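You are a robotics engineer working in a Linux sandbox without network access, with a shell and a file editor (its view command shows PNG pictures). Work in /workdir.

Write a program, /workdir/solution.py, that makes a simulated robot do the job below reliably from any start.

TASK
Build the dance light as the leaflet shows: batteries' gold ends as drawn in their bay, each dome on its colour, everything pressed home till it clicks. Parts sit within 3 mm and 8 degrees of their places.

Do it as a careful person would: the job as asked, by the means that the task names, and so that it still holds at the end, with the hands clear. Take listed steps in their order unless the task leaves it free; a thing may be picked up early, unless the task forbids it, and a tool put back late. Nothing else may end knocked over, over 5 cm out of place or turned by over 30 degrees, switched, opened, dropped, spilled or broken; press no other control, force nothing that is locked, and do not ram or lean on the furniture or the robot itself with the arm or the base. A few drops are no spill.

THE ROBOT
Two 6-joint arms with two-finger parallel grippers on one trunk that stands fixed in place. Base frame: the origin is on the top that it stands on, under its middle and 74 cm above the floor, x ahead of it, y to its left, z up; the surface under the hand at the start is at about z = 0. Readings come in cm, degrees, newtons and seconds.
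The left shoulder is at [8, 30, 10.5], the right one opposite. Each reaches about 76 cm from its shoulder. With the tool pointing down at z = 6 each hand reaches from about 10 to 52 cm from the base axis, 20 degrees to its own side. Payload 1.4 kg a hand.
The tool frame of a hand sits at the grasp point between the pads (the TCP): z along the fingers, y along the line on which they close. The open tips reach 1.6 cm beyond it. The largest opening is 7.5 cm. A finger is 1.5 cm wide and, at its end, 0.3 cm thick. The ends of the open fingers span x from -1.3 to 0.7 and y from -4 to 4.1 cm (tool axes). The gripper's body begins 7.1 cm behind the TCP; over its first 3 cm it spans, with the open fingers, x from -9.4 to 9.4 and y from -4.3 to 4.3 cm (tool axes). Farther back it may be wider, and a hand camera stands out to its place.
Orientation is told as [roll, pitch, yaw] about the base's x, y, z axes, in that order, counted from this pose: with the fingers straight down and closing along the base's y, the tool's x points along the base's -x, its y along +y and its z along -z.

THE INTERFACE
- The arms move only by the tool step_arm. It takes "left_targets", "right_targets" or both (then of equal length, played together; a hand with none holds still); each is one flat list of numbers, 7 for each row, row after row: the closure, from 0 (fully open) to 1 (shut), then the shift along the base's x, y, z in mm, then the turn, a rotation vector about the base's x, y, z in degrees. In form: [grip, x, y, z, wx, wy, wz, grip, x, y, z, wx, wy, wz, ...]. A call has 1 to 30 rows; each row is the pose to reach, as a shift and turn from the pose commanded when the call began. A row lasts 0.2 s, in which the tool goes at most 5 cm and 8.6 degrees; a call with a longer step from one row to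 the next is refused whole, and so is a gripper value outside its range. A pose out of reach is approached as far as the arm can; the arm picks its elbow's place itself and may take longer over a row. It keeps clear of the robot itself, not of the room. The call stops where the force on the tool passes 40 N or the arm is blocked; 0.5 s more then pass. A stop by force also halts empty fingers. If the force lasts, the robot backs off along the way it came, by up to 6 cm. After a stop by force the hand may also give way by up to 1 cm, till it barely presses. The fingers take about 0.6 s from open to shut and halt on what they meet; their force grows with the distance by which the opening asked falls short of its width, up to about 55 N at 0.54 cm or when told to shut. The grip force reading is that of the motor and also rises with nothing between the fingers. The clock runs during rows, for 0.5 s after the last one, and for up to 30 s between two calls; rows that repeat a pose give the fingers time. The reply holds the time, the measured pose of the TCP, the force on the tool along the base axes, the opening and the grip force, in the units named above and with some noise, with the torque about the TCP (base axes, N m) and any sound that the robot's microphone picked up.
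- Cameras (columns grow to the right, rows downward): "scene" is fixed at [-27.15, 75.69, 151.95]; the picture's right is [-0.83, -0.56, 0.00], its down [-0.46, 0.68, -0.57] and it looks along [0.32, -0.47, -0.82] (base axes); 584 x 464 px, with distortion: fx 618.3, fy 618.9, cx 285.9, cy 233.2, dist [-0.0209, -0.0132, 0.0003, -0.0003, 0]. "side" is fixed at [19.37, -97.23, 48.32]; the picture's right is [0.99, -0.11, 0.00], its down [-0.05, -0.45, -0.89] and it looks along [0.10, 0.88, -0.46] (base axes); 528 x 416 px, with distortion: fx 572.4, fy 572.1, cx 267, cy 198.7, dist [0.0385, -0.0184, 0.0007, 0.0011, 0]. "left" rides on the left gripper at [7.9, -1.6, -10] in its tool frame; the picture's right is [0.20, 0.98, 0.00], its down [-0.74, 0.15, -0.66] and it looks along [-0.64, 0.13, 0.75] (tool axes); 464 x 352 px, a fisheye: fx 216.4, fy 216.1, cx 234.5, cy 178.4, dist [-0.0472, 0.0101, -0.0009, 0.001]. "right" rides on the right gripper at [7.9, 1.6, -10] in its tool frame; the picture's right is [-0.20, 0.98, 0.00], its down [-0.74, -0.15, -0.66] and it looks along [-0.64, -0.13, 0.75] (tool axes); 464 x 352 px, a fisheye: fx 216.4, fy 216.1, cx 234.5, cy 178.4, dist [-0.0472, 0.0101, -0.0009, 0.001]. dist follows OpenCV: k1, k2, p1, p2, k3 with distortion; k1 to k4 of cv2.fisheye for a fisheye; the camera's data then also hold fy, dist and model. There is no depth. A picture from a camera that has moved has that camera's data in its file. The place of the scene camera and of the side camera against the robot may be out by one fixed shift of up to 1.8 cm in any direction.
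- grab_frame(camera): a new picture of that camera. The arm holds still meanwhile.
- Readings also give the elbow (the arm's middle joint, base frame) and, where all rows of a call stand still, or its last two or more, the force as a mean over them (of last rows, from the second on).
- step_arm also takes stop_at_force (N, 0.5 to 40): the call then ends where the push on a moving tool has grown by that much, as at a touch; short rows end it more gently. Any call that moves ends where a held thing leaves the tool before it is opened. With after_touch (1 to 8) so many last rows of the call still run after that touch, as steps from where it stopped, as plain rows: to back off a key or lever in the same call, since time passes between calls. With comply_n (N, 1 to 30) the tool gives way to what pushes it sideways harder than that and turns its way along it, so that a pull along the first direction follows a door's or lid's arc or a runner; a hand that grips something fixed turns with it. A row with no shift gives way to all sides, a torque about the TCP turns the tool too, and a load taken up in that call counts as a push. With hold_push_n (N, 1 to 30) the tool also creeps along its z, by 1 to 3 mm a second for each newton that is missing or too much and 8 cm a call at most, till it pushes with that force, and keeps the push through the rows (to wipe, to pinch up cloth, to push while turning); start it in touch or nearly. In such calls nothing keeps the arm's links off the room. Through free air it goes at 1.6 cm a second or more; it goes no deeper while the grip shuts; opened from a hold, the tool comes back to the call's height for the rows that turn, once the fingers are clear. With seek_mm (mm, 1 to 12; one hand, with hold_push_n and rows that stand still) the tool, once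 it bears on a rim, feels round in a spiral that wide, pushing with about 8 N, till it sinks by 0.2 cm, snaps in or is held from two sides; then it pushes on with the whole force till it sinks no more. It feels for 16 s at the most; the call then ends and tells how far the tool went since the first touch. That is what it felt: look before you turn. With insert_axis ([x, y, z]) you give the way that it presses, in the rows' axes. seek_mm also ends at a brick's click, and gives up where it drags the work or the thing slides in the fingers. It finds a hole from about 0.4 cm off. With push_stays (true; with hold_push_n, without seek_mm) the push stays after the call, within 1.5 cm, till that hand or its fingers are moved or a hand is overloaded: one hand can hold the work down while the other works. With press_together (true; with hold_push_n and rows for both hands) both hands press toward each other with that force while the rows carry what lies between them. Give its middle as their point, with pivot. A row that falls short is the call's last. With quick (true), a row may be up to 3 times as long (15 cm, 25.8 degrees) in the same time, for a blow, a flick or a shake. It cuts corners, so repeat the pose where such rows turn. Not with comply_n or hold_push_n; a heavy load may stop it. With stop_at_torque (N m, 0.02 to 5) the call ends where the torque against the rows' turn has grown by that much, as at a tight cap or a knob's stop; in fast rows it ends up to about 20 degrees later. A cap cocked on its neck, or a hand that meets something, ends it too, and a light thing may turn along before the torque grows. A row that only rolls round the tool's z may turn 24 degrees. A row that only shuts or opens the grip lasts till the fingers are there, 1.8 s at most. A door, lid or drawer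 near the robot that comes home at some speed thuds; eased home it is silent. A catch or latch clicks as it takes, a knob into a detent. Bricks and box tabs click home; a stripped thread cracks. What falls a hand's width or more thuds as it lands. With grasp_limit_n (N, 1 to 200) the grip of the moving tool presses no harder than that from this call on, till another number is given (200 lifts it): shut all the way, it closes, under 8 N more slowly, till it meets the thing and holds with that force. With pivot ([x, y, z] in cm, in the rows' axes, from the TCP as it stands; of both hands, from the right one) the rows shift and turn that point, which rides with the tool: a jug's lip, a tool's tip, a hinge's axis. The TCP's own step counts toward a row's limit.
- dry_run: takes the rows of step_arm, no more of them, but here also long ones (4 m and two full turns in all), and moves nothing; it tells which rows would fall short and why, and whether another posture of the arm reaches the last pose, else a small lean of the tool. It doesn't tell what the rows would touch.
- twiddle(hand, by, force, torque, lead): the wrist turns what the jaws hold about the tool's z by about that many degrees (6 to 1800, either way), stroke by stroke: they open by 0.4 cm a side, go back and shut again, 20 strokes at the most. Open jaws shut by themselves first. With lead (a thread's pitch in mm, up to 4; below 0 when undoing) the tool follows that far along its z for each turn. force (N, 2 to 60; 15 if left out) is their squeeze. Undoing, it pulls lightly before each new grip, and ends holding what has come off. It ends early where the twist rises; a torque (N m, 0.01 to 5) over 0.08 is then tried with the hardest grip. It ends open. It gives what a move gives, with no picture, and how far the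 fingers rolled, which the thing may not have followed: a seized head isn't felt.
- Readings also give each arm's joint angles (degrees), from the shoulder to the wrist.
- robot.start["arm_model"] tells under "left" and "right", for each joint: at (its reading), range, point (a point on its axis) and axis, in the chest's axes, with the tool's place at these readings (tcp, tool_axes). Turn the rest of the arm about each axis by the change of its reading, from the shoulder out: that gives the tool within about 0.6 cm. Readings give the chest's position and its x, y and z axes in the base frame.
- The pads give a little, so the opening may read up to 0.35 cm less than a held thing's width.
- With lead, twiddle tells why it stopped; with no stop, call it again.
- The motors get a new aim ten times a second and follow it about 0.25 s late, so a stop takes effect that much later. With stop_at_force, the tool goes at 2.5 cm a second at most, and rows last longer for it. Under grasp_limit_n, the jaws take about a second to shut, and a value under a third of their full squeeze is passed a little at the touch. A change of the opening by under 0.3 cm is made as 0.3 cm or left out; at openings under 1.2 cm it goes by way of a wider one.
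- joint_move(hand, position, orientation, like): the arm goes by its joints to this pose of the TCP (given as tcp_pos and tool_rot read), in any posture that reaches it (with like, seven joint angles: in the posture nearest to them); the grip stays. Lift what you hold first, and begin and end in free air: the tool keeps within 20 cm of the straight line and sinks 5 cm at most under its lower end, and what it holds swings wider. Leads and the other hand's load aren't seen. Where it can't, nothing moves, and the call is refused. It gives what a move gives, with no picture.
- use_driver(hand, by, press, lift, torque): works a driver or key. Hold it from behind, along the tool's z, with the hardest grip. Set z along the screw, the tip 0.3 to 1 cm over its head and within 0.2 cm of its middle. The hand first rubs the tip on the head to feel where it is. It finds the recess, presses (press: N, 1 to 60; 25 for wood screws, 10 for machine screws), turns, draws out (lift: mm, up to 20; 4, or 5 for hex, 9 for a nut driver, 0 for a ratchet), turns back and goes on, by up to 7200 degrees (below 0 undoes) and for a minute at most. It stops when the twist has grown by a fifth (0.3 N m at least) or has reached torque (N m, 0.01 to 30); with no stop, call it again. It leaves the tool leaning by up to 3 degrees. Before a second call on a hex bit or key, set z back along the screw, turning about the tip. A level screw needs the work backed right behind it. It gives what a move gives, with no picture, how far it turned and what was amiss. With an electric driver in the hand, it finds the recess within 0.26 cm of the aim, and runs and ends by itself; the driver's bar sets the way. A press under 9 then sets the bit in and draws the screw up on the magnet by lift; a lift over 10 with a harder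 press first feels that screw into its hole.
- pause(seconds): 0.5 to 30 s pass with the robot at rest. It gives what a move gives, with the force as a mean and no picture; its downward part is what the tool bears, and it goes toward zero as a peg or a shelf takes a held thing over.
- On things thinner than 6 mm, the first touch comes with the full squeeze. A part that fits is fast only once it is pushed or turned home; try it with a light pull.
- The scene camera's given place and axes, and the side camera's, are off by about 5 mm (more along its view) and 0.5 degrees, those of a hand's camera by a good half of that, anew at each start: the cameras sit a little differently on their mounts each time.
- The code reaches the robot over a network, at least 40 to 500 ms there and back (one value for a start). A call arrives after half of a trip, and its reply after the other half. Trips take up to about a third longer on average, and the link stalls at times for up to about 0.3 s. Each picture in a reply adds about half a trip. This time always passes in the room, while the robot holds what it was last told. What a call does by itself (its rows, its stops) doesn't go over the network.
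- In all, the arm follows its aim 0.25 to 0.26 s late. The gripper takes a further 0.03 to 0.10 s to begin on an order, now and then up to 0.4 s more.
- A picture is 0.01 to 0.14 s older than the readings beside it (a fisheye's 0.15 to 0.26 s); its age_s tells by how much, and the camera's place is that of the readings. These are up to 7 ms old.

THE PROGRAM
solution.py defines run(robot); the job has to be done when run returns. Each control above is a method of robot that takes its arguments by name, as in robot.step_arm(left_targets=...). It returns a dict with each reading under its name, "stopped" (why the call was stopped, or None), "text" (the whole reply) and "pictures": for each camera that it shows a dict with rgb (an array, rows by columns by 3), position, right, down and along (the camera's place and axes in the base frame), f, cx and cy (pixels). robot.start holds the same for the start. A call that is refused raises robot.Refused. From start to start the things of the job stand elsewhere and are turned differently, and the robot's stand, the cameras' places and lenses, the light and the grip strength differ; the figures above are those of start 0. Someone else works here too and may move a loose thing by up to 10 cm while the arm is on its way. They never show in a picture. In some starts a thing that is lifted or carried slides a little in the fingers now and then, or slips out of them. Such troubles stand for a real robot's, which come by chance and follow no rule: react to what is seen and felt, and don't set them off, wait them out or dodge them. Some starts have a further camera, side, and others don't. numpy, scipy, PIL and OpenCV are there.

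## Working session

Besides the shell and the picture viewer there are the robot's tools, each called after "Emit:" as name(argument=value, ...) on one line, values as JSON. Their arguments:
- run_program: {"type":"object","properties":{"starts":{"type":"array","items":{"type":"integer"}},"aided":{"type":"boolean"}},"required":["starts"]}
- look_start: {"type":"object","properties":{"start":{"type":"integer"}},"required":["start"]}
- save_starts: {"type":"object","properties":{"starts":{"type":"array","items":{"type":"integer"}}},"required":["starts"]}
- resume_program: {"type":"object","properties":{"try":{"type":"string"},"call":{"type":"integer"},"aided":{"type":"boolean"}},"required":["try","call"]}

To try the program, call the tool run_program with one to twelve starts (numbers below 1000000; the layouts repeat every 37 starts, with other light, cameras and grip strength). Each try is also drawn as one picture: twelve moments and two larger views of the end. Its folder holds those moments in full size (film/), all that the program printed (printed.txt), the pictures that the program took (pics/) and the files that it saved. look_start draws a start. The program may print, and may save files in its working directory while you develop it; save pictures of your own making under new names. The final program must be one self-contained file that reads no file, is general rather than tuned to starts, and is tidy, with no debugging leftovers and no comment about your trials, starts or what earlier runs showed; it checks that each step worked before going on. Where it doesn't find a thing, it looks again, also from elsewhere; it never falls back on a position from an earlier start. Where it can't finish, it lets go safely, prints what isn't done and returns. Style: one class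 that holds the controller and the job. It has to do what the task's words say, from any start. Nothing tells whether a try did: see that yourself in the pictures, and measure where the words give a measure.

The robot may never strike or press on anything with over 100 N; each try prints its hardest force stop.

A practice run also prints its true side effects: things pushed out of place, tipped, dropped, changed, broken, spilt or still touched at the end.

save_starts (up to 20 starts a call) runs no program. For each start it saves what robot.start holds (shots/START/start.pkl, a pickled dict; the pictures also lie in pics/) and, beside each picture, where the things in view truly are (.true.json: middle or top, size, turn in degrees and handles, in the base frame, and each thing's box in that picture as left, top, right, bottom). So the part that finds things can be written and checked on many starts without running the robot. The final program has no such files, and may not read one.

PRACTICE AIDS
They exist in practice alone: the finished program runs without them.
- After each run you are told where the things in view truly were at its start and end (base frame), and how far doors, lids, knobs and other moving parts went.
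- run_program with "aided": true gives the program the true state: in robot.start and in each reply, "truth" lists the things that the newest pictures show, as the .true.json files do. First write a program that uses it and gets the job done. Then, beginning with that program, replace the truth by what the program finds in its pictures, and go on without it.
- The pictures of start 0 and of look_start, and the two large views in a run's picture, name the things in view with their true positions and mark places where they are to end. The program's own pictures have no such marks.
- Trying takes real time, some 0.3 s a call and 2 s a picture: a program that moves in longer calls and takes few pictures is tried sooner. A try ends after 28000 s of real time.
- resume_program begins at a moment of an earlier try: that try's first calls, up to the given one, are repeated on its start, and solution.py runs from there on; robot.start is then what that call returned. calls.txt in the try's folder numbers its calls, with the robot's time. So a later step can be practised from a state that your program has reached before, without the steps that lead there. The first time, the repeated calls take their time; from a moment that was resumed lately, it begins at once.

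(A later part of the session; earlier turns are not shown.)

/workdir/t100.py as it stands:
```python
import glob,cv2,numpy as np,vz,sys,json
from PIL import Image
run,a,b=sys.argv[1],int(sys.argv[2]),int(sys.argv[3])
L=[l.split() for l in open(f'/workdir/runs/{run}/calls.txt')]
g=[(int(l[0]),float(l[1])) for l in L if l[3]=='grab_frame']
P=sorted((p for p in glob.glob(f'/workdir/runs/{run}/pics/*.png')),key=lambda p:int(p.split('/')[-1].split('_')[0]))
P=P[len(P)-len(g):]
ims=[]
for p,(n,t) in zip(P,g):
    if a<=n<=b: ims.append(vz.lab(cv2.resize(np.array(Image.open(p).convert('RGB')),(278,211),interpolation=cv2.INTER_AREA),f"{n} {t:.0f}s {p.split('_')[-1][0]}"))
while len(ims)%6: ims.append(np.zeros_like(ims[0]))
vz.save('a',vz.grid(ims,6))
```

View /workdir/v/end_c.png

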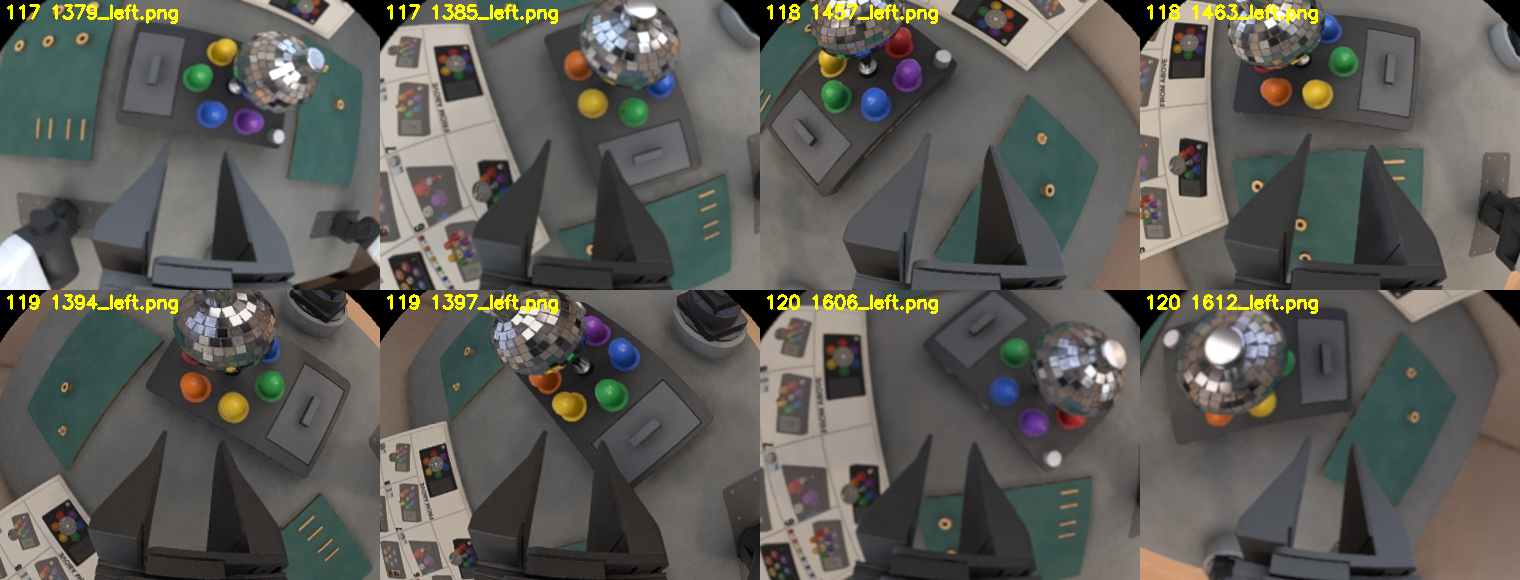

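View /workdir/v/s119.png

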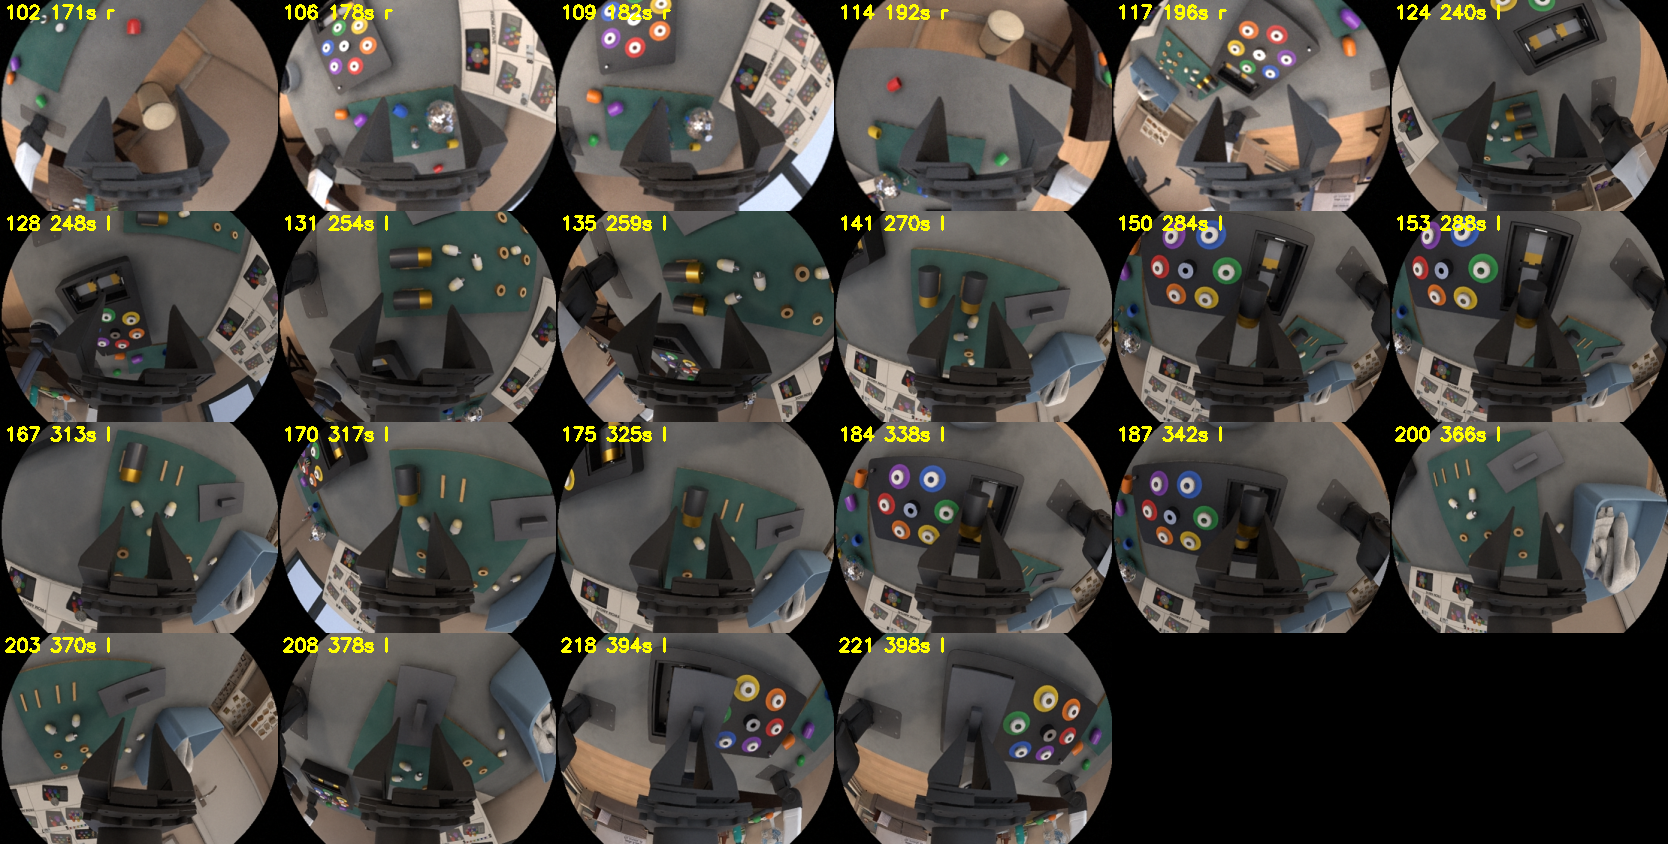

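```bash
cd /workdir && python3 t100.py 047_start119 1235 1332 && python3 -m py_compile solution.py && grep -nE "open\(|pickle|DEBUG|truth|imwrite|np\.load" solution.py; cmp solution.py runs/046_start109/solution.py && echo same
```

```text
same
```

View /workdir/v/a.png

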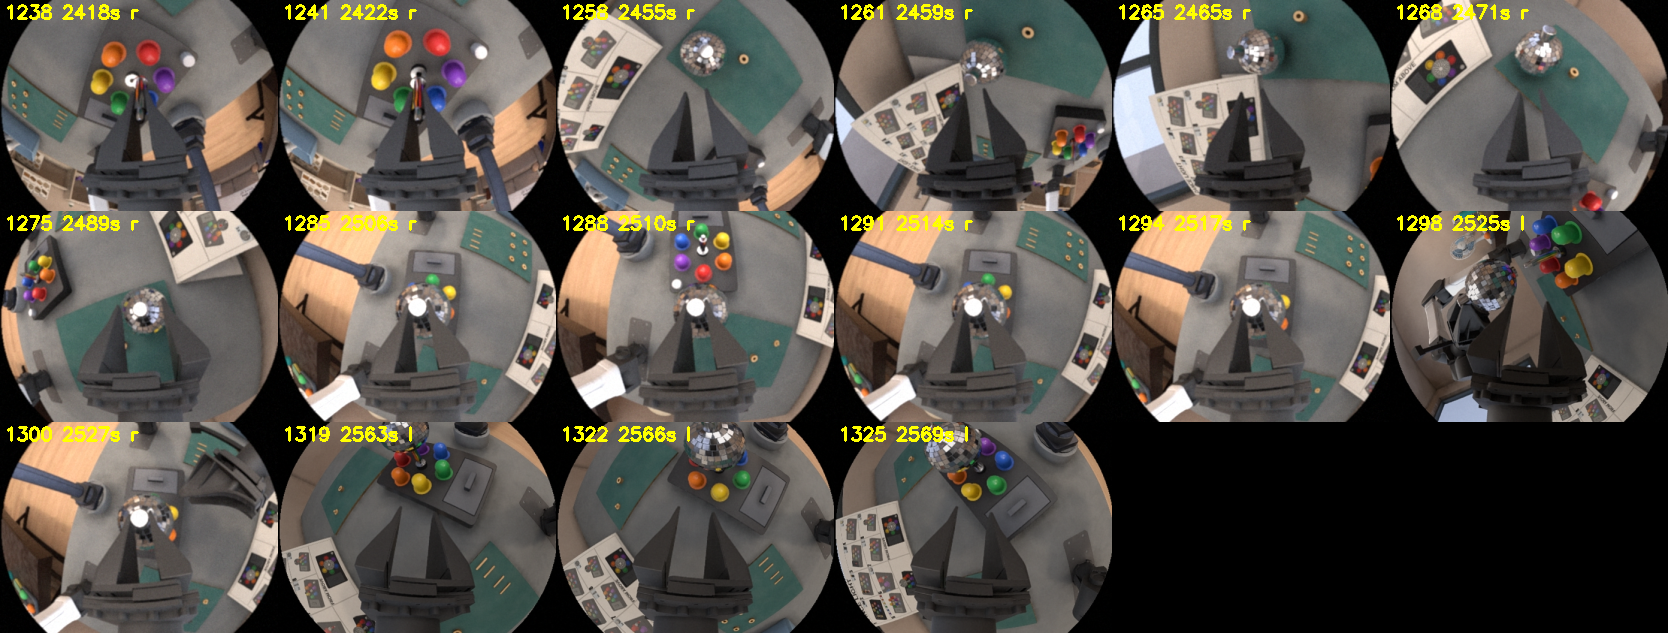

